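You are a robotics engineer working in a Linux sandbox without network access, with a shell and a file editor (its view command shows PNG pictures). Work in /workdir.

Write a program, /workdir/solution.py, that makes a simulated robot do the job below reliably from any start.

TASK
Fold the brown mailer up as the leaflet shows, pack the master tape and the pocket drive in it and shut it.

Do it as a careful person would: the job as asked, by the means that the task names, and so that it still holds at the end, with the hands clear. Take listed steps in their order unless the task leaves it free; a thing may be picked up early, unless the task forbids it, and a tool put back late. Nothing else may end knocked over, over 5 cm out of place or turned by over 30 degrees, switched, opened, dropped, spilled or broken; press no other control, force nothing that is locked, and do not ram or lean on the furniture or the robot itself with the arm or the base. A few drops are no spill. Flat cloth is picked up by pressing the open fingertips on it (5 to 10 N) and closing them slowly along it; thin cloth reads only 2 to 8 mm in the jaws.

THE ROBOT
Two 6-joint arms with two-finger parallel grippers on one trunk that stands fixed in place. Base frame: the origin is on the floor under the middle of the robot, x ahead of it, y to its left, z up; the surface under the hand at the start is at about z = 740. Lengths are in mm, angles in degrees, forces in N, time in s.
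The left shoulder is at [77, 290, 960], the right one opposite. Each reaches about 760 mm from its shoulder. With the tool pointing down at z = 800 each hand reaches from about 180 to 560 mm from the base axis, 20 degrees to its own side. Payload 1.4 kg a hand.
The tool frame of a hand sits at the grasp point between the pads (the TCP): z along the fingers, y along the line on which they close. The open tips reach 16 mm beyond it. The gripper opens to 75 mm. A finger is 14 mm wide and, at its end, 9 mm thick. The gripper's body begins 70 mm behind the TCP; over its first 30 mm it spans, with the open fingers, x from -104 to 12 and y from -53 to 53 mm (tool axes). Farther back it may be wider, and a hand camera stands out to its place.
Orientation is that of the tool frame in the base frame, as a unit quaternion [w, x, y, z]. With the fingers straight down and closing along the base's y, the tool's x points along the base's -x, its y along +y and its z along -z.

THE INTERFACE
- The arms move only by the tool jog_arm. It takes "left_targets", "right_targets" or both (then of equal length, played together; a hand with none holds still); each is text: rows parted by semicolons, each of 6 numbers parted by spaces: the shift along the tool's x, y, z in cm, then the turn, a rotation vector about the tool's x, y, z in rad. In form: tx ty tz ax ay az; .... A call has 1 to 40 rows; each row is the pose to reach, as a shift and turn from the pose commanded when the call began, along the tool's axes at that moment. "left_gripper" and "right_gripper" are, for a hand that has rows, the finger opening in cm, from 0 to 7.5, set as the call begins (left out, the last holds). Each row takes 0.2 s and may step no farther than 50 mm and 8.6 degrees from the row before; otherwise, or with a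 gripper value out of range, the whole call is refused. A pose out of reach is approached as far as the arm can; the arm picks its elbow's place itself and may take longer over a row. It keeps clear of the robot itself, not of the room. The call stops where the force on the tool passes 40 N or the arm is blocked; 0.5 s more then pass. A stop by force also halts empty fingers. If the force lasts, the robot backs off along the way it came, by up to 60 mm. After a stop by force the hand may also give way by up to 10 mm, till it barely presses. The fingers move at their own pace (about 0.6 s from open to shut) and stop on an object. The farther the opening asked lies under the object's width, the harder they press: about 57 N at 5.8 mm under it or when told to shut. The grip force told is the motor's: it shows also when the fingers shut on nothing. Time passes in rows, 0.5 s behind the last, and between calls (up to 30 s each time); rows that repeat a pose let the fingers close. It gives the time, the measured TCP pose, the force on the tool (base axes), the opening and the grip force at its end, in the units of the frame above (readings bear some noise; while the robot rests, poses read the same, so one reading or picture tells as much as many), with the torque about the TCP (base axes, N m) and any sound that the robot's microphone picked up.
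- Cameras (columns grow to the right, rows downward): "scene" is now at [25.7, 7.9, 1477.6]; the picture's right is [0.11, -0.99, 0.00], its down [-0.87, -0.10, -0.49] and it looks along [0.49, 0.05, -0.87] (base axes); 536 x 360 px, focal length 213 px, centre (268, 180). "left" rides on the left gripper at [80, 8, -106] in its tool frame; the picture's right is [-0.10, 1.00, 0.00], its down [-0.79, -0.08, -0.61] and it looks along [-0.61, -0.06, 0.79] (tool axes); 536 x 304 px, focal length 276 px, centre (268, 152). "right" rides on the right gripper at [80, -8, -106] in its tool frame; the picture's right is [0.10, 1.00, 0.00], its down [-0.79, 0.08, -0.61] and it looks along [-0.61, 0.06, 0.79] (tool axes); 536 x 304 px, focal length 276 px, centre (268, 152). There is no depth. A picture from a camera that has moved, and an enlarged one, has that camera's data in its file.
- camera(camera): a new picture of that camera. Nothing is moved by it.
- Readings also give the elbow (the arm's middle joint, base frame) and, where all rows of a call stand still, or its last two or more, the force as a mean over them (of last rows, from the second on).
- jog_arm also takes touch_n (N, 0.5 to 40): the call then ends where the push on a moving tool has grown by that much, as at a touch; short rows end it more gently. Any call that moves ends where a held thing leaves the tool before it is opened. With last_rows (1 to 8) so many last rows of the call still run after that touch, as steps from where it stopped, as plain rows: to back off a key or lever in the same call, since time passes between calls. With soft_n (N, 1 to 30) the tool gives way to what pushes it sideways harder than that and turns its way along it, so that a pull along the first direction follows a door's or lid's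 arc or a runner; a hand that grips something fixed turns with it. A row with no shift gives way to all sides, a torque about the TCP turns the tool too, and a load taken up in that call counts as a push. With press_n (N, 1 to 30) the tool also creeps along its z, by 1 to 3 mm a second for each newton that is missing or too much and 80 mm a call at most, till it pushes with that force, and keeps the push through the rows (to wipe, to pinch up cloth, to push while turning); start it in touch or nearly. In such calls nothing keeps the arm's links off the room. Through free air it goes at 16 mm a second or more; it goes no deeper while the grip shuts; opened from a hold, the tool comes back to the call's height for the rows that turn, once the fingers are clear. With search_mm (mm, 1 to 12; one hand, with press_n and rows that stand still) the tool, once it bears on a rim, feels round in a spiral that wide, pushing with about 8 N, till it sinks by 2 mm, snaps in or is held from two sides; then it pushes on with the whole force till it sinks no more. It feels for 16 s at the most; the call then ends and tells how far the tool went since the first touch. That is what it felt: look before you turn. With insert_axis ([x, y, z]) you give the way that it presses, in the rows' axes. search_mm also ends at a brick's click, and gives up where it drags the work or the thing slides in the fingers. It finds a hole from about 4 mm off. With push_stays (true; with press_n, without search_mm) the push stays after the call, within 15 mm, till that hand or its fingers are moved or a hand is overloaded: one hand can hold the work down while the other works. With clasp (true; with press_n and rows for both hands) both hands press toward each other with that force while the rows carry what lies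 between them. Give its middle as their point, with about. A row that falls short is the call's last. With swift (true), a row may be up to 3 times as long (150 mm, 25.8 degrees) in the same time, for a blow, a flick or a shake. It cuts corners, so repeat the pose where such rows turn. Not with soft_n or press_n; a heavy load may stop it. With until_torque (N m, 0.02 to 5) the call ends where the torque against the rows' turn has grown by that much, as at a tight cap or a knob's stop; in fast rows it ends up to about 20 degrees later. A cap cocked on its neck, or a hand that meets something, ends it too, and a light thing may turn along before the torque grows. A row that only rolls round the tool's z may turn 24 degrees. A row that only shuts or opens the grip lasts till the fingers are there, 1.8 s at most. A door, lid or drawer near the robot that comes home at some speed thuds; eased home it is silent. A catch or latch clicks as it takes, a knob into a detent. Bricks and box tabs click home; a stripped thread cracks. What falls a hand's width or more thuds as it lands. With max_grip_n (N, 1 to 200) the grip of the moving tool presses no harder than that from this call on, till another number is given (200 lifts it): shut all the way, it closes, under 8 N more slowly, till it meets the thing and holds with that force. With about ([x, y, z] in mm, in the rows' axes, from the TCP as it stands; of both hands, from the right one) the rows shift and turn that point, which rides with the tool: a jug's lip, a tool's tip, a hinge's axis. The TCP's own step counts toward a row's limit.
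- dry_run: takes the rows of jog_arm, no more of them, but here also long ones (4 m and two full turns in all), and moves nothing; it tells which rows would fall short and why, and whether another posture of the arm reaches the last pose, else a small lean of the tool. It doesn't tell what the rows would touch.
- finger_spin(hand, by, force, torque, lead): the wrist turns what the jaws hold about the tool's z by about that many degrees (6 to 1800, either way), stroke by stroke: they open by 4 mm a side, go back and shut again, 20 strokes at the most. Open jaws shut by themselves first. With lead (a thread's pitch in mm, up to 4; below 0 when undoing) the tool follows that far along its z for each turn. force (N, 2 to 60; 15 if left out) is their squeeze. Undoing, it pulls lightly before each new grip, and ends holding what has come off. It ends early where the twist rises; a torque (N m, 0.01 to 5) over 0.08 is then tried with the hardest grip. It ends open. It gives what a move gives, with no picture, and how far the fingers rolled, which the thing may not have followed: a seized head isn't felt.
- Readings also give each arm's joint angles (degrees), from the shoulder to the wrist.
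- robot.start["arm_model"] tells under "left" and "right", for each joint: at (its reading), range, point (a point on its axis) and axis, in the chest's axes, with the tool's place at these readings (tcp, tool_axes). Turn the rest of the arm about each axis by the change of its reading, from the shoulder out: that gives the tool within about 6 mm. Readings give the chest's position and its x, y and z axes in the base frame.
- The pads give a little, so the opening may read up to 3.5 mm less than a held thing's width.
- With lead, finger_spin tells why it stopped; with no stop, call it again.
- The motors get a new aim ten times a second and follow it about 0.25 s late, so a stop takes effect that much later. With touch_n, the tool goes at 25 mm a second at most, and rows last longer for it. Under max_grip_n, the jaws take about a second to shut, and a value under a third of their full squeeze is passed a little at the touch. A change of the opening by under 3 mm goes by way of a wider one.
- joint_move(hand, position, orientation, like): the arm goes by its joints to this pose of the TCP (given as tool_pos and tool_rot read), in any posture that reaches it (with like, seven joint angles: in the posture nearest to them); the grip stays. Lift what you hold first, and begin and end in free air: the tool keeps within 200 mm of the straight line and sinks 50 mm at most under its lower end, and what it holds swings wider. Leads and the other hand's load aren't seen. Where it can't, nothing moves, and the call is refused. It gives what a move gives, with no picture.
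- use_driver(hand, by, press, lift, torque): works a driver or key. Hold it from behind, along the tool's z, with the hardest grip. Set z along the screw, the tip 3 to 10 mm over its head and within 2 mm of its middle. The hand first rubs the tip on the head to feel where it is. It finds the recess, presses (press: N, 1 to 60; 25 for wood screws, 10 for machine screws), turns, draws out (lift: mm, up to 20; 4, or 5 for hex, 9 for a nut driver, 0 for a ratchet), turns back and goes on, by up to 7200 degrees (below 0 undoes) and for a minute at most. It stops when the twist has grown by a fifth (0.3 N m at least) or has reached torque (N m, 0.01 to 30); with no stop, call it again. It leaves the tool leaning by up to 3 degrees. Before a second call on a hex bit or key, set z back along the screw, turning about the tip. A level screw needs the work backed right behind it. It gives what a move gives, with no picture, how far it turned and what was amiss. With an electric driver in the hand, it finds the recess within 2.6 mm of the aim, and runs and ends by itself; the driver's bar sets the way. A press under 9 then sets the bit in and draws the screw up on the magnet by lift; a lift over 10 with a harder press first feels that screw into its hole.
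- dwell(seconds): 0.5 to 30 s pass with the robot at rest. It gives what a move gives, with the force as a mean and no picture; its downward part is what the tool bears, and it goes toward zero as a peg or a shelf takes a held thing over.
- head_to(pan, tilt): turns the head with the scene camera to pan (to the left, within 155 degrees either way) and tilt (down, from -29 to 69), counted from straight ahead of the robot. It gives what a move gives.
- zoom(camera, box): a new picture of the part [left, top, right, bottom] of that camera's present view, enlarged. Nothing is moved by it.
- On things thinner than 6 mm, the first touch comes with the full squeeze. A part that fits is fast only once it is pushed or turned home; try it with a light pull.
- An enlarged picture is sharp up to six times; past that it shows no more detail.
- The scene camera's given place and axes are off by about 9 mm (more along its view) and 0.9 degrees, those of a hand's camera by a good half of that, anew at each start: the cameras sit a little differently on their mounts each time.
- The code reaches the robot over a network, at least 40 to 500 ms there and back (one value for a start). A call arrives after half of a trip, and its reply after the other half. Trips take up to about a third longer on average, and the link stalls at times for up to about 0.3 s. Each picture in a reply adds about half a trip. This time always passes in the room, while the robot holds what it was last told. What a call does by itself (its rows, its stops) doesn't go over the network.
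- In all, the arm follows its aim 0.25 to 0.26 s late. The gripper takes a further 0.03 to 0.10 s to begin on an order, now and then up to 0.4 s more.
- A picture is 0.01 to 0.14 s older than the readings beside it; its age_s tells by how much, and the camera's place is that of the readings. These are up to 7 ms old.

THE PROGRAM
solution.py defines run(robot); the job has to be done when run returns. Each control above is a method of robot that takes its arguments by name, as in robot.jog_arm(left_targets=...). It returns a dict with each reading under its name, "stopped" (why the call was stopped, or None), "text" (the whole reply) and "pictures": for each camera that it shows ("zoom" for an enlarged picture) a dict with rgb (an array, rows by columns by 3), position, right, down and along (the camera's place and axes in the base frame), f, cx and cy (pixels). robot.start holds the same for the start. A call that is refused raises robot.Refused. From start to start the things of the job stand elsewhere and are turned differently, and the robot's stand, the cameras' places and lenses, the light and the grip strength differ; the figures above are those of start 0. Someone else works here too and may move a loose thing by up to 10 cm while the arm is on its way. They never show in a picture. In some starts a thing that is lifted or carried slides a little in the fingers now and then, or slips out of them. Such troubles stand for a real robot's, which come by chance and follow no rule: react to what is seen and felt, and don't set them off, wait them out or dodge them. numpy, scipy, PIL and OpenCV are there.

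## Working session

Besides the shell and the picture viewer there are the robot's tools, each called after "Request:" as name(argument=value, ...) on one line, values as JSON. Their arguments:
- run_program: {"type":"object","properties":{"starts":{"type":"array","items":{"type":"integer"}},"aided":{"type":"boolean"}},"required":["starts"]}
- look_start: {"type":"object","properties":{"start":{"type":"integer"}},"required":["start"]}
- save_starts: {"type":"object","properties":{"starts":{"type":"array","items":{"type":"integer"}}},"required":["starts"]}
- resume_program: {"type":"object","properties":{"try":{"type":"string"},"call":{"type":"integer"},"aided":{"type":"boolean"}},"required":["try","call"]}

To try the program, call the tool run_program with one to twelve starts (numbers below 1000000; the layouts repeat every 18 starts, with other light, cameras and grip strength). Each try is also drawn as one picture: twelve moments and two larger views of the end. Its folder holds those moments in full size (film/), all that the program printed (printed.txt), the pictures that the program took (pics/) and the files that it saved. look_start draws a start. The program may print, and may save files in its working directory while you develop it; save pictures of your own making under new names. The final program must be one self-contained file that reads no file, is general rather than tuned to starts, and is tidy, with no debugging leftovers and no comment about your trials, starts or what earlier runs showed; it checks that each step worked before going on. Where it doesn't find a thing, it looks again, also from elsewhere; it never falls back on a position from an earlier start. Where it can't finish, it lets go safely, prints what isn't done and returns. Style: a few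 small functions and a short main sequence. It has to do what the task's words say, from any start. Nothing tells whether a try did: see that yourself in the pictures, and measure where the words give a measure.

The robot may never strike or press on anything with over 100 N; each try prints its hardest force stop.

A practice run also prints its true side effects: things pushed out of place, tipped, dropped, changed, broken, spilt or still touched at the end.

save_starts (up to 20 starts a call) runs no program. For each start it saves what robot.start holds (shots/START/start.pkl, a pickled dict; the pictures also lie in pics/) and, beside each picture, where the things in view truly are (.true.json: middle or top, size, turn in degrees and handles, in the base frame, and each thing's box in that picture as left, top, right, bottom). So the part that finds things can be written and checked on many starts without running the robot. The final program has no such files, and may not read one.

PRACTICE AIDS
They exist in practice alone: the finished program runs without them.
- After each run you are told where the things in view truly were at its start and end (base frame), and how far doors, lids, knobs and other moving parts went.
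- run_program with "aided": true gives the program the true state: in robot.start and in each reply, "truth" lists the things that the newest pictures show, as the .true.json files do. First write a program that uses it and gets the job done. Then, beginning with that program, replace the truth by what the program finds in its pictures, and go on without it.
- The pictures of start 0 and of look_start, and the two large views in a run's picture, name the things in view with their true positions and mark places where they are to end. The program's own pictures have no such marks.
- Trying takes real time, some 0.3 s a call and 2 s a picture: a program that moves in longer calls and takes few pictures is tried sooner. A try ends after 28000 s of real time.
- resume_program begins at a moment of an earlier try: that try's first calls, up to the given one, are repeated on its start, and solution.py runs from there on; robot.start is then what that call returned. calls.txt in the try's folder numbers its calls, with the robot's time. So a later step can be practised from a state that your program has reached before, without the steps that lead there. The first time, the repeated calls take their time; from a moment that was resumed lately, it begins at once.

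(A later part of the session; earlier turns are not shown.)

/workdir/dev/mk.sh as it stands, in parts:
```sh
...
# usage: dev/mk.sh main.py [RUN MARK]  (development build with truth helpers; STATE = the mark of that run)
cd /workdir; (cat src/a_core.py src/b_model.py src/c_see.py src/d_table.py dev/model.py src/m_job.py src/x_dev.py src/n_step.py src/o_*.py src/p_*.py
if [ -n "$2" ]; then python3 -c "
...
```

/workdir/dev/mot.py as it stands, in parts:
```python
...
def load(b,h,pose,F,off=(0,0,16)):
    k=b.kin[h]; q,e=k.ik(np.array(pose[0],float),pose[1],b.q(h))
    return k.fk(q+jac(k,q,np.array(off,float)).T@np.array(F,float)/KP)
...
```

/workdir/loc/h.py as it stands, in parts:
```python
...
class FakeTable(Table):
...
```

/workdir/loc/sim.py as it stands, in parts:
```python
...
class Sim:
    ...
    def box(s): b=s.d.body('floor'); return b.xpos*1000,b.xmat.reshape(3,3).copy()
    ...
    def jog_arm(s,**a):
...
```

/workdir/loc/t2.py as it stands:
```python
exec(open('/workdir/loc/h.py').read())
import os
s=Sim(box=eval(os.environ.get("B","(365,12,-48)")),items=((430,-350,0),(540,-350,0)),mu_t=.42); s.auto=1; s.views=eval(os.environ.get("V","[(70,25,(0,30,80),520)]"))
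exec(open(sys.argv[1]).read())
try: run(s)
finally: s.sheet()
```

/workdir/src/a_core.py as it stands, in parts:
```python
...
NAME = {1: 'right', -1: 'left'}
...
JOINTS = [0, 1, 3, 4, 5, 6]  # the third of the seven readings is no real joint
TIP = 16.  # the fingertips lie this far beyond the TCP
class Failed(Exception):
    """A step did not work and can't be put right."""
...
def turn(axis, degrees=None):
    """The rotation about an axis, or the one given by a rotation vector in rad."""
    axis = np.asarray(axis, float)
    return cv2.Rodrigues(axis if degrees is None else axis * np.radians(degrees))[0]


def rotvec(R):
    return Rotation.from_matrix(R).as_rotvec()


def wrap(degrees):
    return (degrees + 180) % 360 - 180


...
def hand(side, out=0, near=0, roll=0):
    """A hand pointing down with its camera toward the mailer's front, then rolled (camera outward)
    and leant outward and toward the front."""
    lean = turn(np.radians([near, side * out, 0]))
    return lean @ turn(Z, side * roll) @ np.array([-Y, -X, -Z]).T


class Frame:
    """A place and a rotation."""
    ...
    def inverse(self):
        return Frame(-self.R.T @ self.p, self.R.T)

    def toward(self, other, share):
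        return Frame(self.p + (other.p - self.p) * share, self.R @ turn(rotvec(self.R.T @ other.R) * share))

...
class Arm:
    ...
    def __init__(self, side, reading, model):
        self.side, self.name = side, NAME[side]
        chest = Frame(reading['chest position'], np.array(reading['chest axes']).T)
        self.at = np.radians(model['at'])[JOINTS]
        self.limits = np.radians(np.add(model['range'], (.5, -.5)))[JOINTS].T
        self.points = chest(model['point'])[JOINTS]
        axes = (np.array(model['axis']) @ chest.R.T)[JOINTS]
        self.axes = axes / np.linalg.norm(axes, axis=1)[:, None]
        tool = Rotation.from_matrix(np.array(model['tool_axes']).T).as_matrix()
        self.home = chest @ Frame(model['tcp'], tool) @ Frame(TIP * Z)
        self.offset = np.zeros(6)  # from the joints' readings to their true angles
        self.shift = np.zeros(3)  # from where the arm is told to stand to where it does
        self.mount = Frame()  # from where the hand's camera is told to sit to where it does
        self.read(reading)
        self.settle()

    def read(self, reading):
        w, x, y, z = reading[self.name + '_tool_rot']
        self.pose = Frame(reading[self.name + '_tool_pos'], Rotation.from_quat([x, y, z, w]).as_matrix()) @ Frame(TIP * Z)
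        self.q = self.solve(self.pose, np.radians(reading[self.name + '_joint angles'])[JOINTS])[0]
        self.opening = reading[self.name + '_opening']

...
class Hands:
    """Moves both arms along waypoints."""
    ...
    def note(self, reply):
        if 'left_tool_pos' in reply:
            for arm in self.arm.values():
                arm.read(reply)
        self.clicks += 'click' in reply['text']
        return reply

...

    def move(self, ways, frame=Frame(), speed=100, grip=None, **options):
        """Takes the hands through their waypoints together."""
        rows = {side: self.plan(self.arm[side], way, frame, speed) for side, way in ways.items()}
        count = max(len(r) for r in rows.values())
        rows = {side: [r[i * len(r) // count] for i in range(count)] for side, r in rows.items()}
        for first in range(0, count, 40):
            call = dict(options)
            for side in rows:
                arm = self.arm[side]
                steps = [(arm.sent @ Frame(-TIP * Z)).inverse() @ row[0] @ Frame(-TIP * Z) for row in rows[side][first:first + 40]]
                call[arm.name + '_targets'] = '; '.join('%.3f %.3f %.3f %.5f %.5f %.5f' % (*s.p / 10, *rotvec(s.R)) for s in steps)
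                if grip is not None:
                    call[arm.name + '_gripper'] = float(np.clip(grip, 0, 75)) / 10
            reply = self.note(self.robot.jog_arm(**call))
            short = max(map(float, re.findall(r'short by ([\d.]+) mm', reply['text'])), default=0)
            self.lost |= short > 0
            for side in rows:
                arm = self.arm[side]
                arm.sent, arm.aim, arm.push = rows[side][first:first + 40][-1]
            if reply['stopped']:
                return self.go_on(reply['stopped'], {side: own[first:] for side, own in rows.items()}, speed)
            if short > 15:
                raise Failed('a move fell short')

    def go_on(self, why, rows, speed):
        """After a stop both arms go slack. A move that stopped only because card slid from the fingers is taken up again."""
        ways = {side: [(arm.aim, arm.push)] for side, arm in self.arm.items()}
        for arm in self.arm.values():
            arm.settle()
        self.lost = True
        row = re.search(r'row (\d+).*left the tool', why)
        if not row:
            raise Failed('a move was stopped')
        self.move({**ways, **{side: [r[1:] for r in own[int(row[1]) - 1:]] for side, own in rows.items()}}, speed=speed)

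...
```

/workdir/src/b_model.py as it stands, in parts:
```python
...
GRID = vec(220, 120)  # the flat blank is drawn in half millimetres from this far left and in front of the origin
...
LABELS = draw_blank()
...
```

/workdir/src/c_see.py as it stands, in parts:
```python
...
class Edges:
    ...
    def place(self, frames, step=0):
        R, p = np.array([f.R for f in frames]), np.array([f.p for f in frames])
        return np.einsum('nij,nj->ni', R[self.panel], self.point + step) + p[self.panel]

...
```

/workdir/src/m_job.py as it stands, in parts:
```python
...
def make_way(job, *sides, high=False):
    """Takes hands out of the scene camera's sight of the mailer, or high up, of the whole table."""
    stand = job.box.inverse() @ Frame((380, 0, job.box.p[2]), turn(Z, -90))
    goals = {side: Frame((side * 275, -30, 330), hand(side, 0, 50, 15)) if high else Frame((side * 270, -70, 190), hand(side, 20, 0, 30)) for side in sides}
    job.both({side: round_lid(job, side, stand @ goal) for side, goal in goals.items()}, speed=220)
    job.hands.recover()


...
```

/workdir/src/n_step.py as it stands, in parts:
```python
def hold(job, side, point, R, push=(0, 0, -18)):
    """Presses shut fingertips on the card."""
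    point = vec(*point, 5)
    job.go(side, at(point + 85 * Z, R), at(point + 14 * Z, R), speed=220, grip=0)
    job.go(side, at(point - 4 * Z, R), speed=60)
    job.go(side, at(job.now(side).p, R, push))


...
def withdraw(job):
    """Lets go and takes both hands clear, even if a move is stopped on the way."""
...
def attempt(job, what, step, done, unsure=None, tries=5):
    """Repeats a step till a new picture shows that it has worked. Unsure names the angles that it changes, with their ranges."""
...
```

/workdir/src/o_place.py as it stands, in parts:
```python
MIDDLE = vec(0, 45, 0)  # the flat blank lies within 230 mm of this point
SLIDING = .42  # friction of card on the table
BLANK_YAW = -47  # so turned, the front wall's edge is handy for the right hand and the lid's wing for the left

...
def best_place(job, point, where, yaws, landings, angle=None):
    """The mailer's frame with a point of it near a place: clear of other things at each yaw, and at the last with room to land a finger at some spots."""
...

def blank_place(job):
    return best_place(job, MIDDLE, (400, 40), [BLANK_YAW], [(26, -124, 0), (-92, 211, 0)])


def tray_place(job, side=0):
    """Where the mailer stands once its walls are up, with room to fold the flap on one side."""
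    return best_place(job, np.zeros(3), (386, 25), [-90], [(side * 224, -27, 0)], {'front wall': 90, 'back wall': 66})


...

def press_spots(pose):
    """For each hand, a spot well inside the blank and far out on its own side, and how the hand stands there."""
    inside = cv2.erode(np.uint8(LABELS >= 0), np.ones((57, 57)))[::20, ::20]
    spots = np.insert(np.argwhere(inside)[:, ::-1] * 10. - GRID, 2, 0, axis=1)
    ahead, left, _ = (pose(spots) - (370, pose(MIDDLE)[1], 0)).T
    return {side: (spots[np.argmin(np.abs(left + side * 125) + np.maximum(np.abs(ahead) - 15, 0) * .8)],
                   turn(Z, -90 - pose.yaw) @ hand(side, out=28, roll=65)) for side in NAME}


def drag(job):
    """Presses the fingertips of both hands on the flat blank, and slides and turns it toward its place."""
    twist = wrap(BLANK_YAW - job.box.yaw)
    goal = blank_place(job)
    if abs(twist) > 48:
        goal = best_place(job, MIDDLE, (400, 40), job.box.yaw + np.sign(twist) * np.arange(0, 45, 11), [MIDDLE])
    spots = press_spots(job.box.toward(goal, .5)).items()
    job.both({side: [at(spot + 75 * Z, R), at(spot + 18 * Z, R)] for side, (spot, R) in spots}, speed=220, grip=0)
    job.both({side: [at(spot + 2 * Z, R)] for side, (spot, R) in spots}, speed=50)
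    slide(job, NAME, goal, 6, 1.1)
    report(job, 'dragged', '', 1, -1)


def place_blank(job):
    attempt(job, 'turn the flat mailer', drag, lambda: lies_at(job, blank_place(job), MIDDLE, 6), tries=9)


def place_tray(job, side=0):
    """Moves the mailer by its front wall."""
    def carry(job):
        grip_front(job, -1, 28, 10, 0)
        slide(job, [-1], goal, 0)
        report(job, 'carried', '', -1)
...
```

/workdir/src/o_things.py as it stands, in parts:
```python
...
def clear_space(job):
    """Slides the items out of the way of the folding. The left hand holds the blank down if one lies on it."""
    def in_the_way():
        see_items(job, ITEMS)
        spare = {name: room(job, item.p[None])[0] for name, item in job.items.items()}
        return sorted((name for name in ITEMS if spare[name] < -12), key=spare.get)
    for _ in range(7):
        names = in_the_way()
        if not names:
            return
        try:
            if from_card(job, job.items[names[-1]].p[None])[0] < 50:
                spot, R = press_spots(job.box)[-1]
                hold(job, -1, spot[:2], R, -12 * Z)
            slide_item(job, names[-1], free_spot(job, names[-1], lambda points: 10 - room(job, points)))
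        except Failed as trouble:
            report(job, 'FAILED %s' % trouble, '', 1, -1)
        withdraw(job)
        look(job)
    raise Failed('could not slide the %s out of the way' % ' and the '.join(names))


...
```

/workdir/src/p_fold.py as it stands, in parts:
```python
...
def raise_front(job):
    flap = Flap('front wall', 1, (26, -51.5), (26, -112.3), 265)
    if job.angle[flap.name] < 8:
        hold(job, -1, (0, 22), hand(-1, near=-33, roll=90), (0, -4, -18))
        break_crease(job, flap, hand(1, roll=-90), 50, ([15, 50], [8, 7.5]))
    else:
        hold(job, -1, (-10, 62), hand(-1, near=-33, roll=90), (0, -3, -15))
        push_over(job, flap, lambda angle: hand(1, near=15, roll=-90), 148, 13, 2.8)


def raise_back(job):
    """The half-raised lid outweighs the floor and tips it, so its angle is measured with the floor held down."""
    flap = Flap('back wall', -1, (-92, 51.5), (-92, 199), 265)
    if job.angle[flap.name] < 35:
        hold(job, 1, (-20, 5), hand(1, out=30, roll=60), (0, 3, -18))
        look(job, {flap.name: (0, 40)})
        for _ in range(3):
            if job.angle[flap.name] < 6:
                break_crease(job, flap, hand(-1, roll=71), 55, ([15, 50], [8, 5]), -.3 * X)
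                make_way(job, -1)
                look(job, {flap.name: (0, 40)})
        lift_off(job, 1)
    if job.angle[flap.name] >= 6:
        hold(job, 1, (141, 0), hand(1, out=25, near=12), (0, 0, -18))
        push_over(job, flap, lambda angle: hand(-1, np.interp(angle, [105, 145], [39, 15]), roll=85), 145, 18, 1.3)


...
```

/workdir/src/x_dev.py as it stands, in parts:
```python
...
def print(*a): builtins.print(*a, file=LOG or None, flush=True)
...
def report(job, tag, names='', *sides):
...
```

```bash
cd /workdir; python3 - <<'E'
import re
s=open('src/a_core.py').read()
old=s[s.index("        for first in range(0, count, 40):\n            call = dict(options)"):s.index("    def go_on(")]
new='''        first, lack = 0, 0
        while first < count:
            reply = self.jog({side: own[first:first + 40] for side, own in rows.items()}, grip)
            short = re.search(r'row (\\d+):.*short by ([\\d.]+) mm', reply['text'])  # such a row is its call's last
            last = min(count, first + (int(short[1]) if short else 40))
            for side, own in rows.items():
                arm = self.arm[side]
                arm.sent, arm.aim, arm.push = own[last - 1]
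            if reply['stopped']:
                return self.go_on(reply['stopped'], {side: own[first:] for side, own in rows.items()}, speed)
            first, lack = last, lack + (float(short[2]) + 1 if short else 0)
            self.lost |= lack > 0
            if lack > 20 and first < count:
                raise Failed('a move fell short')

    def jog(self, rows, grip):
        call = {}
        for side, own in rows.items():
            arm = self.arm[side]
            steps = [(arm.sent @ Frame(-TIP * Z)).inverse() @ row[0] @ Frame(-TIP * Z) for row in own]
            call[arm.name + '_targets'] = '; '.join('%.3f %.3f %.3f %.5f %.5f %.5f' % (*s.p / 10, *rotvec(s.R)) for s in steps)
            if grip is not None:
                call[arm.name + '_gripper'] = grip / 10
        return self.note(self.robot.jog_arm(**call))

'''
s=s.replace(old,new).replace("def move(self, ways, frame=Frame(), speed=100, grip=None, **options):","def move(self, ways, frame=Frame(), speed=100, grip=None):")
open('src/a_core.py','w').write(s)
s=open('src/o_place.py').read()
old=s[s.index("def press_spots(pose):"):s.index("def drag(job):")]
new='''def press_spots(start, goal):
    """For each hand, a spot well inside the blank, far out on its own side and clear of the trunk, and how the hand stands there."""
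    inside = cv2.erode(np.uint8(LABELS >= 0), np.ones((57, 57)))[::20, ::20]
    spots, pose = np.insert(np.argwhere(inside)[:, ::-1] * 10. - GRID, 2, 0, axis=1), start.toward(goal, .5)
    ahead, left, _ = (pose(spots) - (370, pose(MIDDLE)[1], 0)).T
    cost = .8 * np.maximum(np.abs(ahead) - 15, 0) + 3 * np.maximum(305 - np.minimum(start(spots), goal(spots))[:, 0], 0)
    return {side: (spots[np.argmin(np.abs(left + side * 125) + cost)], turn(Z, -90 - pose.yaw) @ hand(side, out=28, roll=72)) for side in NAME}


'''
s=s.replace(old,new).replace("press_spots(job.box.toward(goal, .5)).items()","press_spots(job.box, goal).items()")
open('src/o_place.py','w').write(s)
s=open('src/o_things.py').read()
s=s.replace("press_spots(job.box)[-1]","press_spots(job.box, job.box)[-1]")
open('src/o_things.py','w').write(s)
E
cat > loc/a8.py <<'E'
def main(job):
    print(blank_place(job).p, tray_place(job).p, tray_place(job, 1).p, tray_place(job, -1).p)
    make_way(job, *NAME)
    place_blank(job)
E
cat > /tmp/places.py <<'E'
exec(open('/workdir/loc/h.py').read())
class J: pass
for T in (0,1,2,3,4,5,8,9,11,13,15,16):
    job=J(); job.box=Frame((0,0,740)); job.table=FakeTable(); vars(job.table).update(pickle.load(open('/workdir/runs/048_start%s/table.pkl'%T,'rb')))
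    o=[]
    for BLANK_YAW in (-47,-40,-33): o.append(blank_place(job).p[:2].round())
    print(T,*o,tray_place(job).p[:2], tray_place(job,1).p[:2],tray_place(job,-1).p[:2])
E
python3 /tmp/places.py
```

```text
0 [367.  49.] [366.  46.] [365.  37.] [386.  25.] [386.  25.] [386.  25.]
1 [317. -31.] [316.   6.] [335.   2.] [386.  25.] [386.  25.] [386.  25.]
2 [372.   9.] [371.   6.] [375.   2.] [386.  25.] [386.  25.] [386.  25.]
3 [452.   4.] [341.  51.] [350.  27.] [381.  25.] [396.  60.] [381.  25.]
4 [347.   9.] [366.   6.] [375.   2.] [386.  25.] [386.  25.] [386.  25.]
5 [367.   9.] [371.   6.] [375.   2.] [386.  25.] [386.  25.] [386.  25.]
8 [367.   9.] [371.   6.] [375.   2.] [386.  25.] [386.  25.] [386.  25.]
9 [367.   9.] [371.   6.] [380.  22.] [386.  25.] [386.  25.] [386.  25.]
11 [367.  19.] [371.   6.] [375.   2.] [381.  25.] [381.  25.] [381.  25.]
13 [367.   9.] [371.   6.] [375.   2.] [386.  25.] [386.  25.] [386.  25.]
15 [387.  64.] [386.  61.] [375.  62.] [381.  25.] [441.  80.] [381.  25.]
16 [327.  69.] [316.  46.] [345. -13.] [351.  35.] [351.  35.] [351.  35.]
```

```bash
cd /workdir; cat dev/tb.py dev/ev.py; python3 dev/tb.py 048 1 3 15 16 0 4
```

```text
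exec(open('/workdir/dev/ev.py').read())
for f in ('d_table','n_step','o_place','o_things'): exec(open(f'/workdir/src/{f}.py').read())
run=sys.argv[1]; ims=[]
for s in sys.argv[2:]:
    d=f'/workdir/runs/{run}_start{s}/'
    job,pic,truth=load(glob.glob(d+'scene*.pkl')[0]); job.table=Table(pic,job.box); T=job.table
    pts,v=from_above(pic,pic.rgb,vec(450,0,740),450,2); im=np.uint8(v[...,::-1]*1.2).copy()
    e=T.inside(pts); c=T.clear(pts); im[np.abs(e)<2]=(0,255,0); im[np.abs(c)<2]=(0,0,255)
    def dr(box,angle,col):
        for n,f in panel_frames(angle).items():
            P=box(f(np.insert(PANELS[n][3],2,0,axis=1))); cv2.polylines(im,[np.int32((P[:,:2]-pts[0,0,:2])/2)],True,col,1)
    dr(blank_place(job),{},(255,0,0)); dr(tray_place(job,1),{'front wall':90,'back wall':66},(255,255,0))
    print(s,blank_place(job).p,blank_place(job).yaw,tray_place(job).p,tray_place(job,1).p,tray_place(job,-1).p)
    im=np.ascontiguousarray(np.transpose(im,(1,0,2))[::-1,::-1]); cv2.putText(im,s,(5,20),0,.7,(255,255,255),2); ims.append(im)
while len(ims)%3: ims.append(0*ims[0])
cv2.imwrite('/workdir/pics/s.png',np.vstack([np.hstack(ims[i:i+3]) for i in range(0,len(ims),3)]))
import sys,glob,pickle,os,time,numpy as np
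def say(*a): pass
def looked(*a): pass
def report(*a): pass
for f in ('a_core','b_model','c_see','m_job'): exec(open(f'/workdir/src/{f}.py').read())
np.set_printoptions(precision=1,suppress=True,linewidth=200)
def ini(n): return ''.join(w[0] for w in n.split())
def load(f):
    rgb,free,p,R,fo,c,bp,bR,angle,truth=pickle.load(open(f,'rb'))
    pic=Picture(dict(rgb=rgb,right=R[:,0],down=R[:,1],along=R[:,2],position=p,f=fo,cx=c[0]+.5,cy=c[1]+.5)); pic.free=np.float32(free)
    job=Job.__new__(Job); job.box=Frame(bp,bR); job.angle=dict(angle)
    return job,pic,truth
def draw(job,pic):
    frames=pic.seen(job.panels()); im=np.uint8(pic.rgb[...,::-1]).copy()
    for u,v in Edges(pic,frames).pixels(frames): im[int(round(v))%360,int(round(u))%536]=(0,255,0)
    return im
1 [317.1 -30.7 740.7] -47.0 [386.   25.  740.7] [386.   25.  740.7] [386.   25.  740.7]
3 [317.1  -0.7 741. ] -47.0 [381.  25. 741.] [381.  35. 741.] [381.  25. 741.]
15 [387.1  64.3 740.3] -47.0 [381.   25.  740.3] [441.   80.  740.3] [381.   25.  740.3]
16 [327.1  69.3 740.7] -47.0 [351.   35.  740.7] [351.   35.  740.7] [351.   35.  740.7]
0 [357.1  44.3 740.8] -47.0 [386.   25.  740.8] [386.   25.  740.8] [386.   25.  740.8]
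4 [347.1   9.3 740.9] -47.0 [386.   25.  740.9] [386.   25.  740.9] [386.   25.  740.9]
```

View /workdir/pics/s.png

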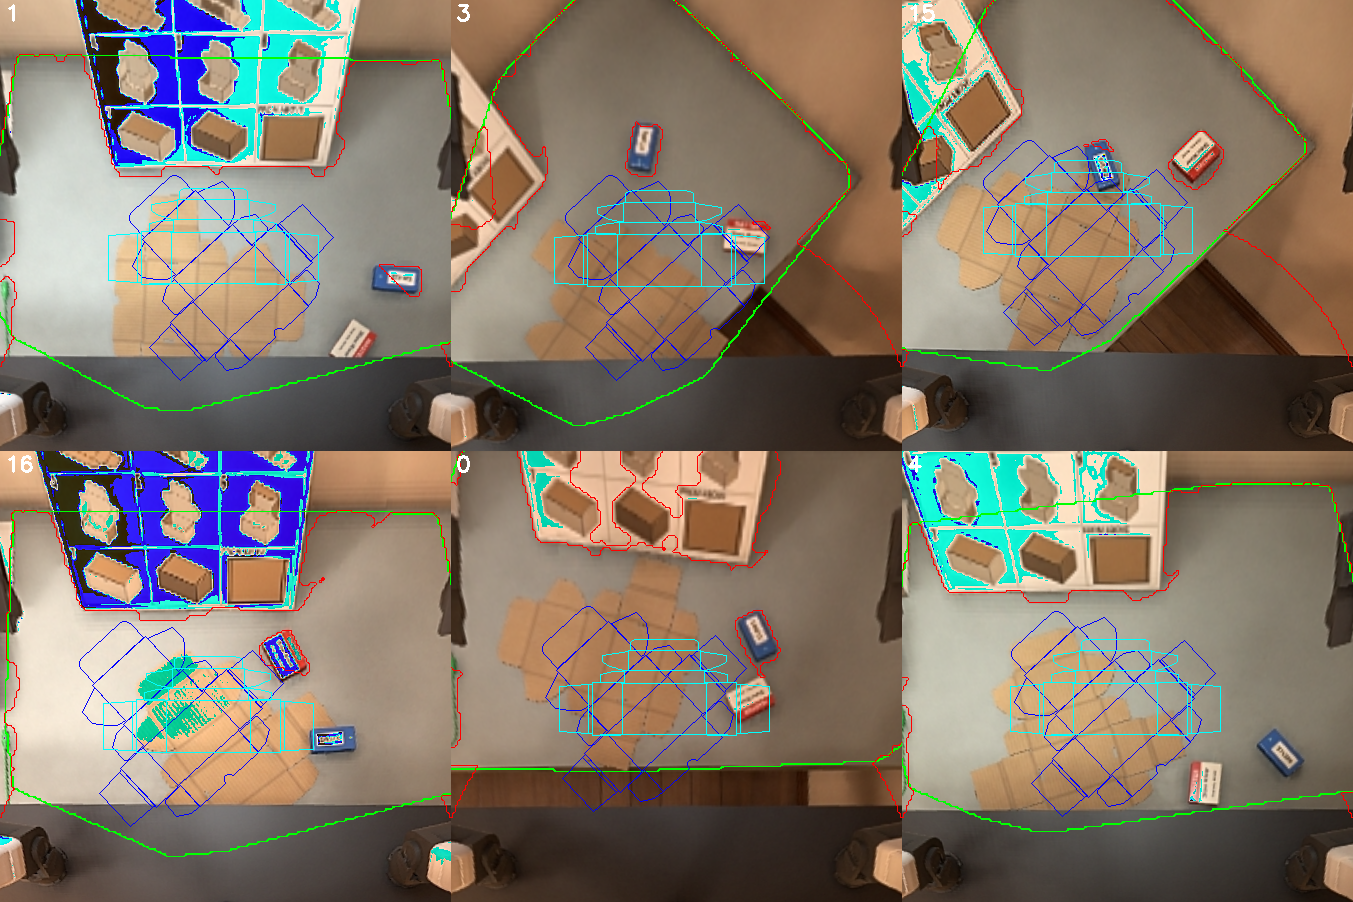

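```bash
cd /workdir; cat > loc/a9.py <<'E'
def main(job):
    make_way(job, *NAME)
    attempt(job, 'raise the front wall', raise_front, lambda: job.angle['front wall'] > 74, {'front wall': (0, 100)}, 7)
    attempt(job, 'raise the back wall', raise_back, lambda: job.angle['back wall'] > 62, {'back wall': (0, 100), 'left lid wing': (0, 50)})
    place_tray(job)
E
f() { echo "== $1"; FRONT=120 B="$1" python3 loc/t2.py loc/a9.py 2>&1 | grep -v '^look' | sed -E 's/ +/ /g; s/ (R|L) \[[^]]*\] F \[[^]]*\] op -?[0-9.]+//g' | cut -c1-260; }
(f "(335,2,-33)" > /tmp/o1; f "(317,-31,-47)" > /tmp/o3) & (f "(375,2,-33)" > /tmp/o2;  f "(367,9,-47)" > /tmp/o4); wait; cat /tmp/o1 /tmp/o2 /tmp/o3 /tmp/o4
```

```text
== (335,2,-33)
touch #10 t=16 box [335 2 742] -33/0 fw=-0 NEAR R.camera|plate:14 R.f|fw
lift #11 t=19 box [336 2 742] -32/0 fw=41 NEAR R.camera|plate:17 R.f|fw
over #21 t=38 box [340 9 742] -32/0 fw=139 l=0 llw=-0 GUARD 11 Rcam/body NEAR L.f|bw R.camera|plate:-2 R.f|fw R.stalk|plate:24
rest #22 t=40 box [340 10 742] -32/0 fw=84 l=0 llw=0 NEAR L.f|bw R.f|fw
touch #32 t=58 box [340 10 742] -32/0 bw=0 NEAR L.f|bw L.f|llw
lift #33 t=61 box [340 10 742] -32/0 bw=32 NEAR L.f|l L.f|llw L.f|tf
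touch #39 t=70 box [341 10 742] -32/0 bw=2 NEAR L.f|l L.f|llw
lift #40 t=73 box [341 10 742] -32/0 bw=48 NEAR L.f|l L.f|llw L.f|tf
touch #46 t=82 box [341 9 742] -32/0 bw=5 NEAR L.f|l L.f|llw L.f|tf
lift #47 t=85 box [341 9 742] -32/0 bw=50 NEAR L.f|l L.f|llw L.f|tf
over #57 t=103 box [333 -33 742] -17/0 bw=127 l=3 llw=1 GUARD 19 Lcam/body HITS right body|right lid wing 5 NEAR L.f|l L.f|llw L.f|tf R.body|rlw:-1 R.f|row R.f|rwt
rest #58 t=105 box [333 -33 742] -17/0 bw=63 l=-0 llw=1 GUARD 19 Lcam/body HITS right body|right lid wing 6 NEAR L.f|llw L.f|tf R.body|rlw:-0 R.f|row R.f|rwt
carried #67 t=125 box [386 23 742] -90/0 LIMIT {'right': (2, [18, 69, 26, 88, 65, -41]), 'left': (3, [62, 42, 41, 88, 99, 42])} GUARD 10 Lcam/body NEAR L.camera|plate:19 L.f|fw R.f|row R.f|rwt
DONE
== (375,2,-33)
touch #10 t=16 box [375 2 742] -33/0 fw=-0 NEAR R.f|fw
lift #11 t=19 box [376 2 742] -32/0 fw=41 NEAR R.f|fw
over #21 t=38 box [376 3 742] -32/0 fw=139 l=0 llw=-0 NEAR L.f|bw R.f|fw
rest #22 t=40 box [377 4 742] -32/0 fw=84 l=0 llw=0 NEAR L.f|bw R.f|fw
touch #32 t=58 box [377 4 742] -32/0 bw=0 NEAR L.f|bw L.f|llw
lift #33 t=61 box [377 4 742] -32/0 bw=1 NEAR L.f|l L.f|llw L.f|tf
touch #39 t=70 box [377 4 742] -32/0 bw=2 NEAR L.f|l L.f|llw
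lift #40 t=73 box [377 4 742] -32/0 bw=48 NEAR L.f|l L.f|llw L.f|tf
touch #46 t=82 box [377 4 742] -32/0 bw=4 NEAR L.f|l L.f|llw L.f|tf
lift #47 t=85 box [377 4 742] -32/0 bw=49 NEAR L.f|l L.f|llw L.f|tf
over #65 t=116 box [371 -13 742] -26/0 bw=135 l=5 llw=3 LIMIT {'right': (4, [21, 75, 17, 88, 63, -36])} GUARD 24 Lcam/body HITS right body|right lid wing 5 NEAR L.f|l L.f|llw L.f|tf R.body|rlw:-1 R.camera|rfe:12 R.f|row R.f|rwt
rest #66 t=118 box [371 -13 742] -26/0 bw=118 l=4 llw=1 HITS right body|right lid wing 2 NEAR L.f|llw R.body|rlw:-0 R.f|row R.f|rwt
carried #75 t=137 box [385 21 742] -90/0 LIMIT {'right': (4, [16, 73, 19, 88, 64, -41])} HITS right body|right lid wing 2 NEAR L.f|fw R.body|rlw:-0 R.f|row R.f|rwt
DONE
== (317,-31,-47)
touch #10 t=18 box [317 -31 742] -47/0 fw=-0 GUARD -2 Rcam/body NEAR R.camera|plate:-1 R.f|fw R.stalk|plate:16
lift #11 t=21 box [318 -31 742] -46/0 fw=42 NEAR R.camera|plate:-1 R.f|fw R.stalk|plate:19
over #21 t=42 box [324 -24 742] -46/0 fw=139 l=0 llw=0 GUARD -27 Rcam/body NEAR L.f|bw R.body|plate:5 R.camera|plate:-10 R.f|fw R.f|plate R.stalk|plate:7
rest #22 t=44 box [324 -24 742] -46/0 fw=84 l=0 llw=0 GUARD 16 Rcam/body NEAR L.f|bw R.f|fw
touch #32 t=62 box [324 -24 742] -46/0 bw=0 NEAR L.f|bw L.f|llw
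lift #33 t=65 box [325 -24 742] -46/0 bw=2 GUARD 22 plate/j5 NEAR L.f|l L.f|llw L.f|tf
touch #39 t=75 box [325 -24 742] -46/0 bw=2 GUARD 22 plate/j5 NEAR L.f|l L.f|llw
lift #40 t=78 box [325 -24 742] -46/0 bw=49 GUARD 22 plate/j5 NEAR L.f|l L.f|llw L.f|tf
touch #46 t=88 box [325 -24 742] -46/0 bw=4 NEAR L.f|l L.f|llw L.f|tf
lift #47 t=91 box [325 -24 742] -46/0 bw=50 GUARD 22 plate/j5 NEAR L.f|l L.f|llw L.f|tf
over #65 t=121 box [323 -27 742] -44/0 bw=136 l=14 llw=2 GUARD 20 Lcam/body NEAR L.f|l L.f|llw L.f|tf R.body|rlw:4 R.camera|rfe:11 R.f|row R.f|rwt
rest #66 t=124 box [322 -27 742] -44/0 bw=80 l=2 llw=1 GUARD 19 Lcam/body NEAR L.f|llw R.body|rlw:4 R.f|row R.f|rwt
carried #75 t=140 box [385 20 742] -90/0 GUARD 11 Lcam/body NEAR L.camera|plate:18 L.f|fw R.body|rlw:13 R.f|row R.f|rwt
DONE
== (367,9,-47)
touch #10 t=17 box [367 9 742] -47/0 fw=-0 NEAR R.f|fw
lift #11 t=20 box [368 9 742] -46/0 fw=42 NEAR R.f|fw
over #21 t=42 box [372 13 742] -46/0 fw=139 l=0 llw=-0 LIMIT {'left': (2, [23, 67, 37, 88, 60, -26])} GUARD 16 Rcam/body NEAR L.f|bw R.camera|plate:4 R.f|fw
rest #22 t=44 box [373 14 742] -46/0 fw=84 l=0 llw=-0 NEAR L.f|bw R.f|fw
touch #32 t=64 box [373 14 742] -46/0 bw=0 LIMIT {'left': (4, [18, 67, 36, 88, 61, -30])} NEAR L.f|bw L.f|llw
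lift #33 t=67 box [373 14 742] -46/0 bw=2 NEAR L.f|l L.f|llw L.f|tf
touch #39 t=76 box [373 14 742] -46/0 bw=2 NEAR L.f|llw
lift #40 t=79 box [373 14 742] -46/0 bw=48 NEAR L.f|l L.f|llw L.f|tf
touch #46 t=88 box [373 14 742] -46/0 bw=4 NEAR L.f|l L.f|llw L.f|tf
lift #47 t=90 box [373 14 742] -46/0 bw=50 NEAR L.f|l L.f|llw L.f|tf
over #65 t=121 box [372 12 742] -45/0 bw=136 l=15 llw=3 NEAR L.f|l L.f|llw L.f|tf R.body|rlw:3 R.camera|rfe:11 R.f|row R.f|rwt
rest #66 t=124 box [372 12 742] -45/0 bw=80 l=2 llw=1 NEAR L.f|llw R.body|rlw:4 R.f|row R.f|rwt
carried #75 t=140 box [387 21 742] -90/0 NEAR L.f|fw R.body|rlw:13 R.f|row R.f|rwt
DONE
```

```bash
cd /workdir; sed -i 's/^BLANK_YAW = -47 /BLANK_YAW = -38 /; s/grip_front(job, -1, 28, 10, 0)/grip_front(job, -1, 28, 0, 0)/' src/o_place.py
sed -i 's/hold(job, 1, (141, 0), hand(1, out=25, near=12), (0, 0, -18))/hold(job, 1, (141, 0), hand(1, out=33, near=21), (0, 0, -18))/; s/lambda angle: hand(1, near=15, roll=-90)/lambda angle: hand(1, 10, 15, -90)/' src/p_fold.py
cat > /tmp/f.sh <<'E'
f() { echo "== $1"; FRONT=120 B="$1" python3 loc/t2.py ${2:-loc/a9.py} 2>&1 | grep -v '^look' | sed -E 's/ +/ /g; s/ (R|L) \[[^]]*\] F \[[^]]*\] op -?[0-9.]+//g; s/ [LR]\.f\|[a-z]+//g; s/ NEAR$//' | cut -c1-260; }
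E
. /tmp/f.sh
(f "(325,2,-38)" > /tmp/o1; f "(320,-20,-43)" > /tmp/o3) & (f "(372,5,-38)" > /tmp/o2;  f "(395,60,-33)" > /tmp/o4); wait; cat /tmp/o1 /tmp/o2 /tmp/o3 /tmp/o4 | grep -E "==|GUARD|NEAR|LIMIT|HITS|over|rest|FAIL|GAVE"
```

```text
== (325,2,-38)
touch #10 t=18 box [325 2 742] -38/0 fw=-0 GUARD 16 Rcam/body NEAR R.camera|plate:3
lift #11 t=21 box [326 2 742] -38/0 fw=41 NEAR R.camera|plate:5
over #21 t=42 box [328 6 742] -37/0 fw=139 l=0 llw=0 GUARD 12 Rcam/body NEAR R.camera|plate:10
rest #22 t=44 box [329 6 742] -37/0 fw=84 l=0 llw=0
over #65 t=116 box [324 -5 742] -32/0 bw=136 l=7 llw=3 GUARD 18 Lcam/body NEAR R.camera|rfe:10
rest #66 t=119 box [323 -6 742] -32/0 bw=79 l=1 llw=1 GUARD 19 Lcam/body
carried #75 t=136 box [387 10 746] -90/3 LIMIT {'left': (4, [58, 37, 51, 88, 91, 25])} GUARD 25 Lcam/body
== (372,5,-38)
over #21 t=40 box [374 6 742] -37/0 fw=139 l=0 llw=-0
rest #22 t=42 box [374 7 742] -37/0 fw=84 l=0 llw=0
over #65 t=118 box [371 1 742] -35/0 bw=136 l=12 llw=3 GUARD 24 Lcam/body NEAR R.camera|rfe:12
rest #66 t=120 box [371 1 742] -35/0 bw=80 l=2 llw=1
carried #75 t=140 box [388 9 746] -90/3 LIMIT {'right': (2, [10, 73, 25, 88, 52, -45]), 'left': (6, [53, 40, 45, 88, 91, 18])}
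== (320,-20,-43)
touch #10 t=16 box [320 -20 742] -43/0 fw=-0 GUARD 5 Rcam/body NEAR R.camera|plate:-0 R.stalk|plate:21
lift #11 t=19 box [321 -20 742] -43/0 fw=42 NEAR R.camera|plate:-0 R.stalk|plate:24
over #21 t=40 box [325 -15 742] -42/0 fw=139 l=0 llw=-0 GUARD -4 Rcam/body NEAR R.camera|plate:8 R.stalk|plate:22
rest #22 t=42 box [325 -15 742] -42/0 fw=84 l=0 llw=-0
lift #33 t=62 box [325 -14 742] -42/0 bw=2 GUARD 23 plate/j5
touch #39 t=70 box [325 -14 742] -42/0 bw=2 GUARD 23 plate/j5
lift #40 t=73 box [325 -15 742] -42/0 bw=48 GUARD 23 plate/j5
lift #47 t=84 box [325 -14 742] -42/0 bw=50 GUARD 23 plate/j5
over #65 t=114 box [323 -18 742] -40/0 bw=136 l=14 llw=3 GUARD 18 Lcam/body NEAR R.camera|rfe:11
rest #66 t=116 box [322 -19 742] -40/0 bw=80 l=2 llw=1 GUARD 19 Lcam/body
carried #75 t=132 box [387 11 746] -90/3 LIMIT {'left': (4, [60, 37, 50, 88, 91, 19])}
== (395,60,-33)
over #21 t=41 box [396 61 742] -32/0 fw=139 l=-0 llw=0
rest #22 t=43 box [396 61 742] -32/0 fw=84 l=0 llw=0
touch #32 t=62 box [396 61 742] -32/0 bw=0 LIMIT {'right': (3, [43, 71, 25, 88, 61, -74])}
over #65 t=121 box [395 57 742] -31/0 bw=136 l=14 llw=3 LIMIT {'right': (7, [22, 79, 14, 78, 51, -30])} NEAR R.body|rlw:10 R.camera|rfe:12
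rest #66 t=123 box [395 57 742] -30/0 bw=80 l=2 llw=1 NEAR R.body|rlw:10
carried #81 t=154 box [394 16 747] -89/3 LIMIT {'right': (5, [-15, 85, 24, 88, 31, -38]), 'left': (4, [45, 36, 51, 88, 91, 15])} HITS master tape|right camera 44, pocket drive|right body 32 NEAR R.body|pocket drive:-1 R.body|table:0 R.camera|master tape:-1 R.c
```

```bash
cd /workdir; sed -i 's/grip_front(job, -1, 28, 0, 0)/grip_front(job, -1, 28, 9, 0)/' src/o_place.py; FRONT=120 B="(395,60,-33)" python3 loc/t2.py loc/a9.py 2>&1 | tail -8 | cut -c1-600; cat dev/kin.py | head -60
```

```text
over      #65 t=121 box [395  57 742] -31/0 bw=136 l=14 llw=3 L [-82.5 -49.3  80.5] F [-0.8 -0.6 -3.1] op -0.0 R [141.1   0.2   9.5] F [ -0.3  -0.1 -17.9] op -0.0 LIMIT {'right': (7, [22, 79, 14, 78, 51, -30])} NEAR L.f|l L.f|llw L.f|tf R.body|rlw:10 R.camera|rfe:12 R.f|row R.f|rwt
rest      #66 t=123 box [395  57 742] -30/0 bw=80 l=2 llw=1 L [-92.5 126.9 152.2] F [-2.1 -0.3  3.2] op -0.0 R [141.1   0.2   9.5] F [ -0.3  -0.  -17.9] op -0.0 NEAR L.f|llw R.body|rlw:10 R.f|riw R.f|row R.f|rwt
STOPPED force
STOPPED force
look      #75 fit 1.00 box [394.8  56.7 740. ] -30.5 err [0. 0.] 0.0 tilt 0 fw=82(82) bw=80(80)
carried   #81 t=154 box [391  25 742] -89/0  L [-26.  -47.3  39.5] F [ 0.3 -0.6  0.3] op 2.9 LIMIT {'right': (5, [-15, 85, 24, 88, 31, -38])} HITS master tape|right camera 44, pocket drive|right body 32 NEAR L.f|fw R.body|pocket drive:-1 R.body|table:0 R.camera|master tape:-1 R.camera|table:0 R.f|riw R.f|row R.f|rwt
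look      #87 fit 1.00 box [390.7  24.9 740. ] -89.1 err [0. 0.] 0.0 tilt 0 fw=84(84) bw=70(70)
DONE
import numpy as np
from scipy.spatial.transform import Rotation as Rot
def rv(v): return Rot.from_rotvec(v).as_matrix()
def q2R(q): return Rot.from_quat([q[1],q[2],q[3],q[0]]).as_matrix()
def R2q(R):
    x,y,z,w=Rot.from_matrix(R).as_quat(); return [w,x,y,z]
def log(R): return Rot.from_matrix(R).as_rotvec()
def rot(axis,a):
    x,y,z=axis; c,s=np.cos(a),np.sin(a); C=1-c
    return np.array([[c+x*x*C,x*y*C-z*s,x*z*C+y*s],[y*x*C+z*s,c+y*y*C,y*z*C-x*s],[z*x*C-y*s,z*y*C+x*s,c+z*z*C]])
J=[0,1,3,4,5,6]
class Kin:
    def __init__(s,m,chest=(0,0,960)):
        s.at=np.radians(m['at'])[J]; s.rng=np.radians(m['range'])[J]
        s.pt=np.array(m['point'])[J]+chest; s.ax=np.array(m['axis'])[J]; s.ax/=np.linalg.norm(s.ax,axis=1)[:,None]
        s.tcp=np.array(m['tcp'])+chest; s.R0=Rot.from_matrix(np.array(m['tool_axes']).T).as_matrix()
    def fk(s,q,full=False):
        R=np.eye(3); t=np.zeros(3); P=[];A=[]
        for i in range(6):
            P.append(R@s.pt[i]+t); A.append(R@s.ax[i])
            r=rot(s.ax[i],q[i]-s.at[i]); t=t+R@(s.pt[i]-r@s.pt[i]); R=R@r
        p=R@s.tcp+t
        return (p,R@s.R0,np.array(P),np.array(A)) if full else (p,R@s.R0)
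    def ik(s,p,R,q0=None,it=40,lim=True):
        q=(s.at if q0 is None else q0).copy()
        for _ in range(it):
            p1,R1,P,A=s.fk(q,True)
            e=np.r_[p-p1,200*log(R@R1.T)]
            if np.linalg.norm(e)<0.05: break
            Jm=np.vstack([np.cross(A,p1-P).T,200*A.T])
            dq=np.linalg.solve(Jm.T@Jm+25*np.eye(6),Jm.T@e)
            q=q+dq*min(1,0.5/np.abs(dq).max())
            if lim: q=np.clip(q,s.rng[:,0],s.rng[:,1])
        return q,np.linalg.norm(e)
    def margin(s,q): return np.degrees(np.minimum(q-s.rng[:,0],s.rng[:,1]-q))
KP=np.array([80,80,80,10,10,10.])
def jac(k,q,off):
    p,R,P,A=k.fk(q,True); return np.cross(A,p+R@off-P).T/1000
```

```bash
cd /workdir; python3 - <<'E'
s=open('src/o_place.py').read()
s=s.replace("BLANK_YAW = -38  # so turned, the front wall's edge is handy for the right hand and the lid's wing for the left\n","")
s=s.replace('''def blank_place(job):
    return best_place(job, MIDDLE, (400, 40), [BLANK_YAW], [(26, -124, 0), (-92, 211, 0)])
''','''def blank_place(job):
    """Where the front wall's edge is handy for the right hand and the lid's wing for the left, and neither is too near the trunk."""
    places = [best_place(job, MIDDLE, (400, 40), [yaw], [(26, -124, 0), (-92, 211, 0)]) for yaw in (-47, -41, -35)]
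    return next((place for place in places if place.p[0] > 340), places[-1])
''')
s=s.replace('''    twist = wrap(BLANK_YAW - job.box.yaw)
    goal = blank_place(job)
''','''    goal = blank_place(job)
    twist = wrap(goal.yaw - job.box.yaw)
''')
open('src/o_place.py','w').write(s)
E
cat > /tmp/a10.py <<'E'
def main(job):
    make_way(job, *NAME)
    print(np.degrees(job.hands.arm[1].limits))
    hold(job, 1, (141, 0), hand(1, out=33, near=21), (0, 0, -18))
    _p=Hands.check
    def c(self,arm,q,miss):
        if arm.side>0: print(np.degrees(q).round(), round(miss,1))
    Hands.check=c
    withdraw(job); report(job,'w','',1)
E
FRONT=120 B="(395,57,-30.5)" python3 loc/t2.py /tmp/a10.py 2>&1 | tail -40 | cut -c1-300
```

```text
look      #1 fit 1.00 box [395.  57. 740.] -30.5 err [0. 0.] 0.0 tilt 0 
[[-147.5  -87.5    2.5  -87.5    2.5 -117.5]
 [ 172.5  117.5  174.5   87.5  177.5  117.5]]
[ 21.  87.  14.  71.  51. -33.] 4.9
[ 21.  87.  14.  71.  51. -33.] 3.2
[ 21.  87.  14.  71.  51. -33.] 1.6
[ 21.  87.  14.  71.  51. -33.] 0.1
[ 19.  84.  14.  76.  51. -35.] 0.1
[ 17.  82.  14.  80.  51. -38.] 0.5
[ 15.  79.  14.  83.  51. -40.] 1.3
[ 13.  60.  47.  71.  53. -39.] 0.0
[ 12.  49.  64.  65.  55. -37.] 0.0
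[ 10.  40.  76.  62.  58. -35.] 0.0
[  9.  32.  86.  61.  60. -34.] 0.0
[  7.  24.  93.  61.  63. -33.] 0.0
[  4.  17. 100.  62.  65. -32.] 0.0
[  1.  11. 105.  65.  68. -32.] 0.0
[ -2.   4. 109.  68.  70. -32.] 0.0
STOPPED force
[  7. 102.   2.  81.  23. -27.] 0.0
[  3.  95.  14.  82.  23. -34.] 1.1
[ -1.  93.  14.  86.  24. -38.] 2.6
[ -5.  89.  18.  88.  25. -41.] 4.5
[ -5.  78.  34.  88.  31. -46.] 1.0
[ -5.  64.  56.  78.  37. -44.] 0.0
[ -5.  51.  72.  71.  42. -41.] 0.0
[ -5.  41.  83.  67.  47. -39.] 0.0
[ -5.  31.  92.  65.  53. -37.] 0.0
[ -4.  22.  99.  65.  59. -36.] 0.0
[ -3.  13. 104.  66.  64. -34.] 0.0
[ -2.   4. 109.  68.  70. -32.] 0.0
w         #13 t=25 box [395  57 742] -30/0  R [  95.9 -323.7  189.8] F [-0.3 -0.3 -0. ] op -0.0 LIMIT {'right': (8, [22, 79, 14, 78, 51, -31])} NEAR R.body|table:0 R.camera|master tape:13 R.camera|table:0 R.f|riw R.f|row R.f|rwt
DONE
```

```bash
cd /workdir; grep -h -o "^[a-z ]*[a-z0-9] .*LIMIT.*" runs/048*/log.txt runs/047*/log.txt | sed -E 's/ +#.*LIMIT/ /' | awk '{print}' | sort | uniq | cut -c1-160 | head -70
```

```text
away  {'left': (0, [17.0, 57.0, 51.0, 87.0, 64.0, -34.0])}
away  {'left': (0, [18.0, 56.0, 52.0, 86.0, 64.0, -33.0])}
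away  {'left': (0, [25.0, 64.0, 43.0, 87.0, 60.0, -27.0])}
away  {'left': (101, [25.0, 68.0, 32.0, 88.0, 61.0, -31.0])}
away  {'left': (11, [24.0, 65.0, 40.0, 88.0, 61.0, -29.0])}
away  {'left': (11, [24.0, 66.0, 39.0, 88.0, 61.0, -28.0])}
away  {'left': (18, [25.0, 67.0, 37.0, 88.0, 61.0, -28.0])}
away  {'left': (49, [24.0, 75.0, 20.0, 88.0, 61.0, -32.0])}
away  {'left': (56, [20.0, 71.0, 27.0, 88.0, 62.0, -32.0])}
away  {'left': (76, [20.0, 83.0, 3.0, 88.0, 62.0, -33.0])}
away  {'left': (90, [19.0, 78.0, 13.0, 88.0, 62.0, -33.0])}
away  {'left': (90, [19.0, 79.0, 10.0, 88.0, 62.0, -33.0])}
carried  {'right': (19, [17.0, 79.0, 9.0, 88.0, 63.0, -29.0])}
over  {'left': (0, [24.0, 65.0, 43.0, 85.0, 59.0, -23.0])}
over  {'left': (0, [24.0, 81.0, 30.0, 85.0, 60.0, -29.0])}
over  {'left': (0, [25.0, 64.0, 44.0, 86.0, 60.0, -27.0])}
over  {'left': (0, [25.0, 70.0, 39.0, 85.0, 60.0, -28.0])}
over  {'left': (0, [26.0, 63.0, 45.0, 87.0, 60.0, -29.0])}
over  {'left': (0, [26.0, 64.0, 43.0, 87.0, 60.0, -28.0])}
over  {'left': (0, [26.0, 64.0, 44.0, 87.0, 60.0, -28.0])}
over  {'left': (1, [25.0, 63.0, 45.0, 88.0, 61.0, -30.0])}
over  {'left': (2, [25.0, 65.0, 41.0, 88.0, 60.0, -27.0])}
over  {'left': (20, [25.0, 68.0, 37.0, 88.0, 60.0, -29.0])}
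over  {'left': (26, [18.0, 91.0, 11.0, 88.0, 61.0, -31.0])}
over  {'left': (52, [25.0, 80.0, 31.0, 81.0, 61.0, -30.0])}
over  {'right': (6, [22.0, 92.0, 2.0, 85.0, 62.0, -23.0])}
slid master tape  {'right': (237, [20.0, 118.0, 2.0, 88.0, 106.0, -68.0])}
touch  {'left': (0, [17.0, 57.0, 51.0, 86.0, 63.0, -32.0])}
touch  {'left': (0, [18.0, 58.0, 49.0, 87.0, 63.0, -32.0])}
touch  {'left': (0, [22.0, 73.0, 36.0, 86.0, 60.0, -27.0])}
touch  {'left': (0, [30.0, 65.0, 42.0, 86.0, 59.0, -23.0])}
touch  {'left': (0, [30.0, 73.0, 35.0, 86.0, 60.0, -26.0])}
touch  {'left': (1, [16.0, 59.0, 47.0, 88.0, 63.0, -32.0])}
touch  {'left': (2, [18.0, 59.0, 47.0, 88.0, 64.0, -33.0])}
touch  {'left': (20, [17.0, 62.0, 41.0, 88.0, 64.0, -33.0])}
touch  {'left': (50, [17.0, 67.0, 31.0, 88.0, 64.0, -33.0])}
touch  {'left': (6, [18.0, 62.0, 40.0, 88.0, 63.0, -34.0])}
touch  {'left': (8, [30.0, 68.0, 36.0, 88.0, 59.0, -24.0])}
touch  {'left': (83, [18.0, 65.0, 40.0, 88.0, 61.0, -29.0])}
touch  {'right': (31, [41.0, 72.0, 23.0, 87.0, 60.0, -64.0])}
tuck 20  {'trail left': np.float64(14.6)}
tuck 20  {'trail left': np.float64(14.7)}
tuck 21  {'trail left': np.float64(14.6)}
tuck 21  {'trail left': np.float64(14.7)}
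tuck 51  {'trail left': np.float64(13.6)}
tuck 52  {'trail left': np.float64(13.5)}
tuck 53  {'trail left': np.float64(13.6)}
tuck 68  {'trail left': np.float64(13.9)}
tuck 68  {'trail left': np.float64(14.0)}
tuck 68  {'trail left': np.float64(14.1)}
tuck 69  {'trail left': np.float64(14.0)}
tuck 69  {'trail left': np.float64(14.1)}
```

```bash
cd /workdir; python3 - <<'E'
s=open('src/a_core.py').read()
s=s.replace("""        self.points = chest(model['point'])[JOINTS]
""","""        self.limits[0, 2] = np.radians(25)  # a straight elbow might flip over
        self.points = chest(model['point'])[JOINTS]
""")
open('src/a_core.py','w').write(s)
E
. /tmp/f.sh
(f "(335,2,-35)" > /tmp/o1; f "(347,9,-47)" > /tmp/o3) & (f "(372,5,-47)" > /tmp/o2;  f "(395,64,-43)" > /tmp/o4); wait; cat /tmp/o1 /tmp/o2 /tmp/o3 /tmp/o4 | grep -E "==|GUARD|NEAR|LIMIT|HITS|over|rest|FAIL|GAVE|STOP"
```

```text
== (335,2,-35)
touch #10 t=16 box [335 2 742] -35/0 fw=-0 NEAR R.camera|plate:12
lift #11 t=19 box [336 2 742] -34/0 fw=41 NEAR R.camera|plate:14
over #21 t=38 box [336 3 742] -34/0 fw=139 l=0 llw=-0 NEAR R.camera|plate:18
rest #22 t=41 box [336 3 742] -34/0 fw=84 l=0 llw=-0
over #57 t=101 box [331 -13 742] -28/0 bw=135 l=5 llw=3 GUARD 18 Lcam/body
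rest #58 t=104 box [331 -14 742] -28/0 bw=79 l=1 llw=1 GUARD 19 Lcam/body
carried #67 t=121 box [384 21 742] -90/0 GUARD 10 Lcam/body NEAR L.camera|plate:20
== (372,5,-47)
over #21 t=41 box [374 6 742] -46/0 fw=139 l=0 llw=0 LIMIT {'left': (3, [23, 68, 35, 88, 60, -26])}
rest #22 t=44 box [374 7 742] -46/0 fw=84 l=0 llw=0
touch #32 t=61 box [374 7 742] -46/0 bw=0 LIMIT {'left': (5, [18, 68, 34, 88, 61, -29])}
over #65 t=118 box [374 5 742] -46/0 bw=136 l=14 llw=3 NEAR R.camera|rfe:11
rest #66 t=121 box [374 5 742] -46/0 bw=80 l=2 llw=1
== (347,9,-47)
touch #10 t=17 box [347 9 742] -47/0 fw=-0 NEAR R.camera|plate:11
lift #11 t=20 box [348 9 742] -46/0 fw=41 NEAR R.camera|plate:14
over #21 t=40 box [352 13 742] -46/0 fw=139 l=0 llw=0 GUARD 13 Rcam/body NEAR R.camera|plate:12
rest #22 t=43 box [352 13 742] -46/0 fw=84 l=0 llw=0
touch #32 t=59 box [352 13 742] -46/0 bw=0 LIMIT {'left': (2, [19, 64, 42, 88, 61, -31])}
over #65 t=117 box [351 12 742] -46/0 bw=136 l=15 llw=3 GUARD 24 Lcam/body NEAR R.camera|rfe:10
rest #66 t=120 box [351 12 742] -46/0 bw=80 l=2 llw=1
== (395,64,-43)
over #21 t=42 box [396 64 742] -42/0 fw=139 l=-0 llw=0 LIMIT {'left': (3, [15, 66, 39, 88, 61, -30])}
rest #22 t=45 box [397 65 742] -42/0 fw=84 l=0 llw=0
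touch #32 t=63 box [397 65 742] -42/0 bw=0 LIMIT {'left': (5, [10, 66, 38, 88, 62, -34]), 'right': (1, [43, 71, 25, 85, 60, -64])}
over #65 t=122 box [396 63 742] -41/0 bw=136 l=14 llw=3 LIMIT {'right': (4, [37, 70, 25, 85, 61, -70])} NEAR R.camera|rfe:11
rest #66 t=124 box [396 63 742] -41/0 bw=80 l=2 llw=1
carried #75 t=141 box [392 26 742] -89/0 LIMIT {'right': (2, [14, 73, 25, 79, 51, -33])}
```

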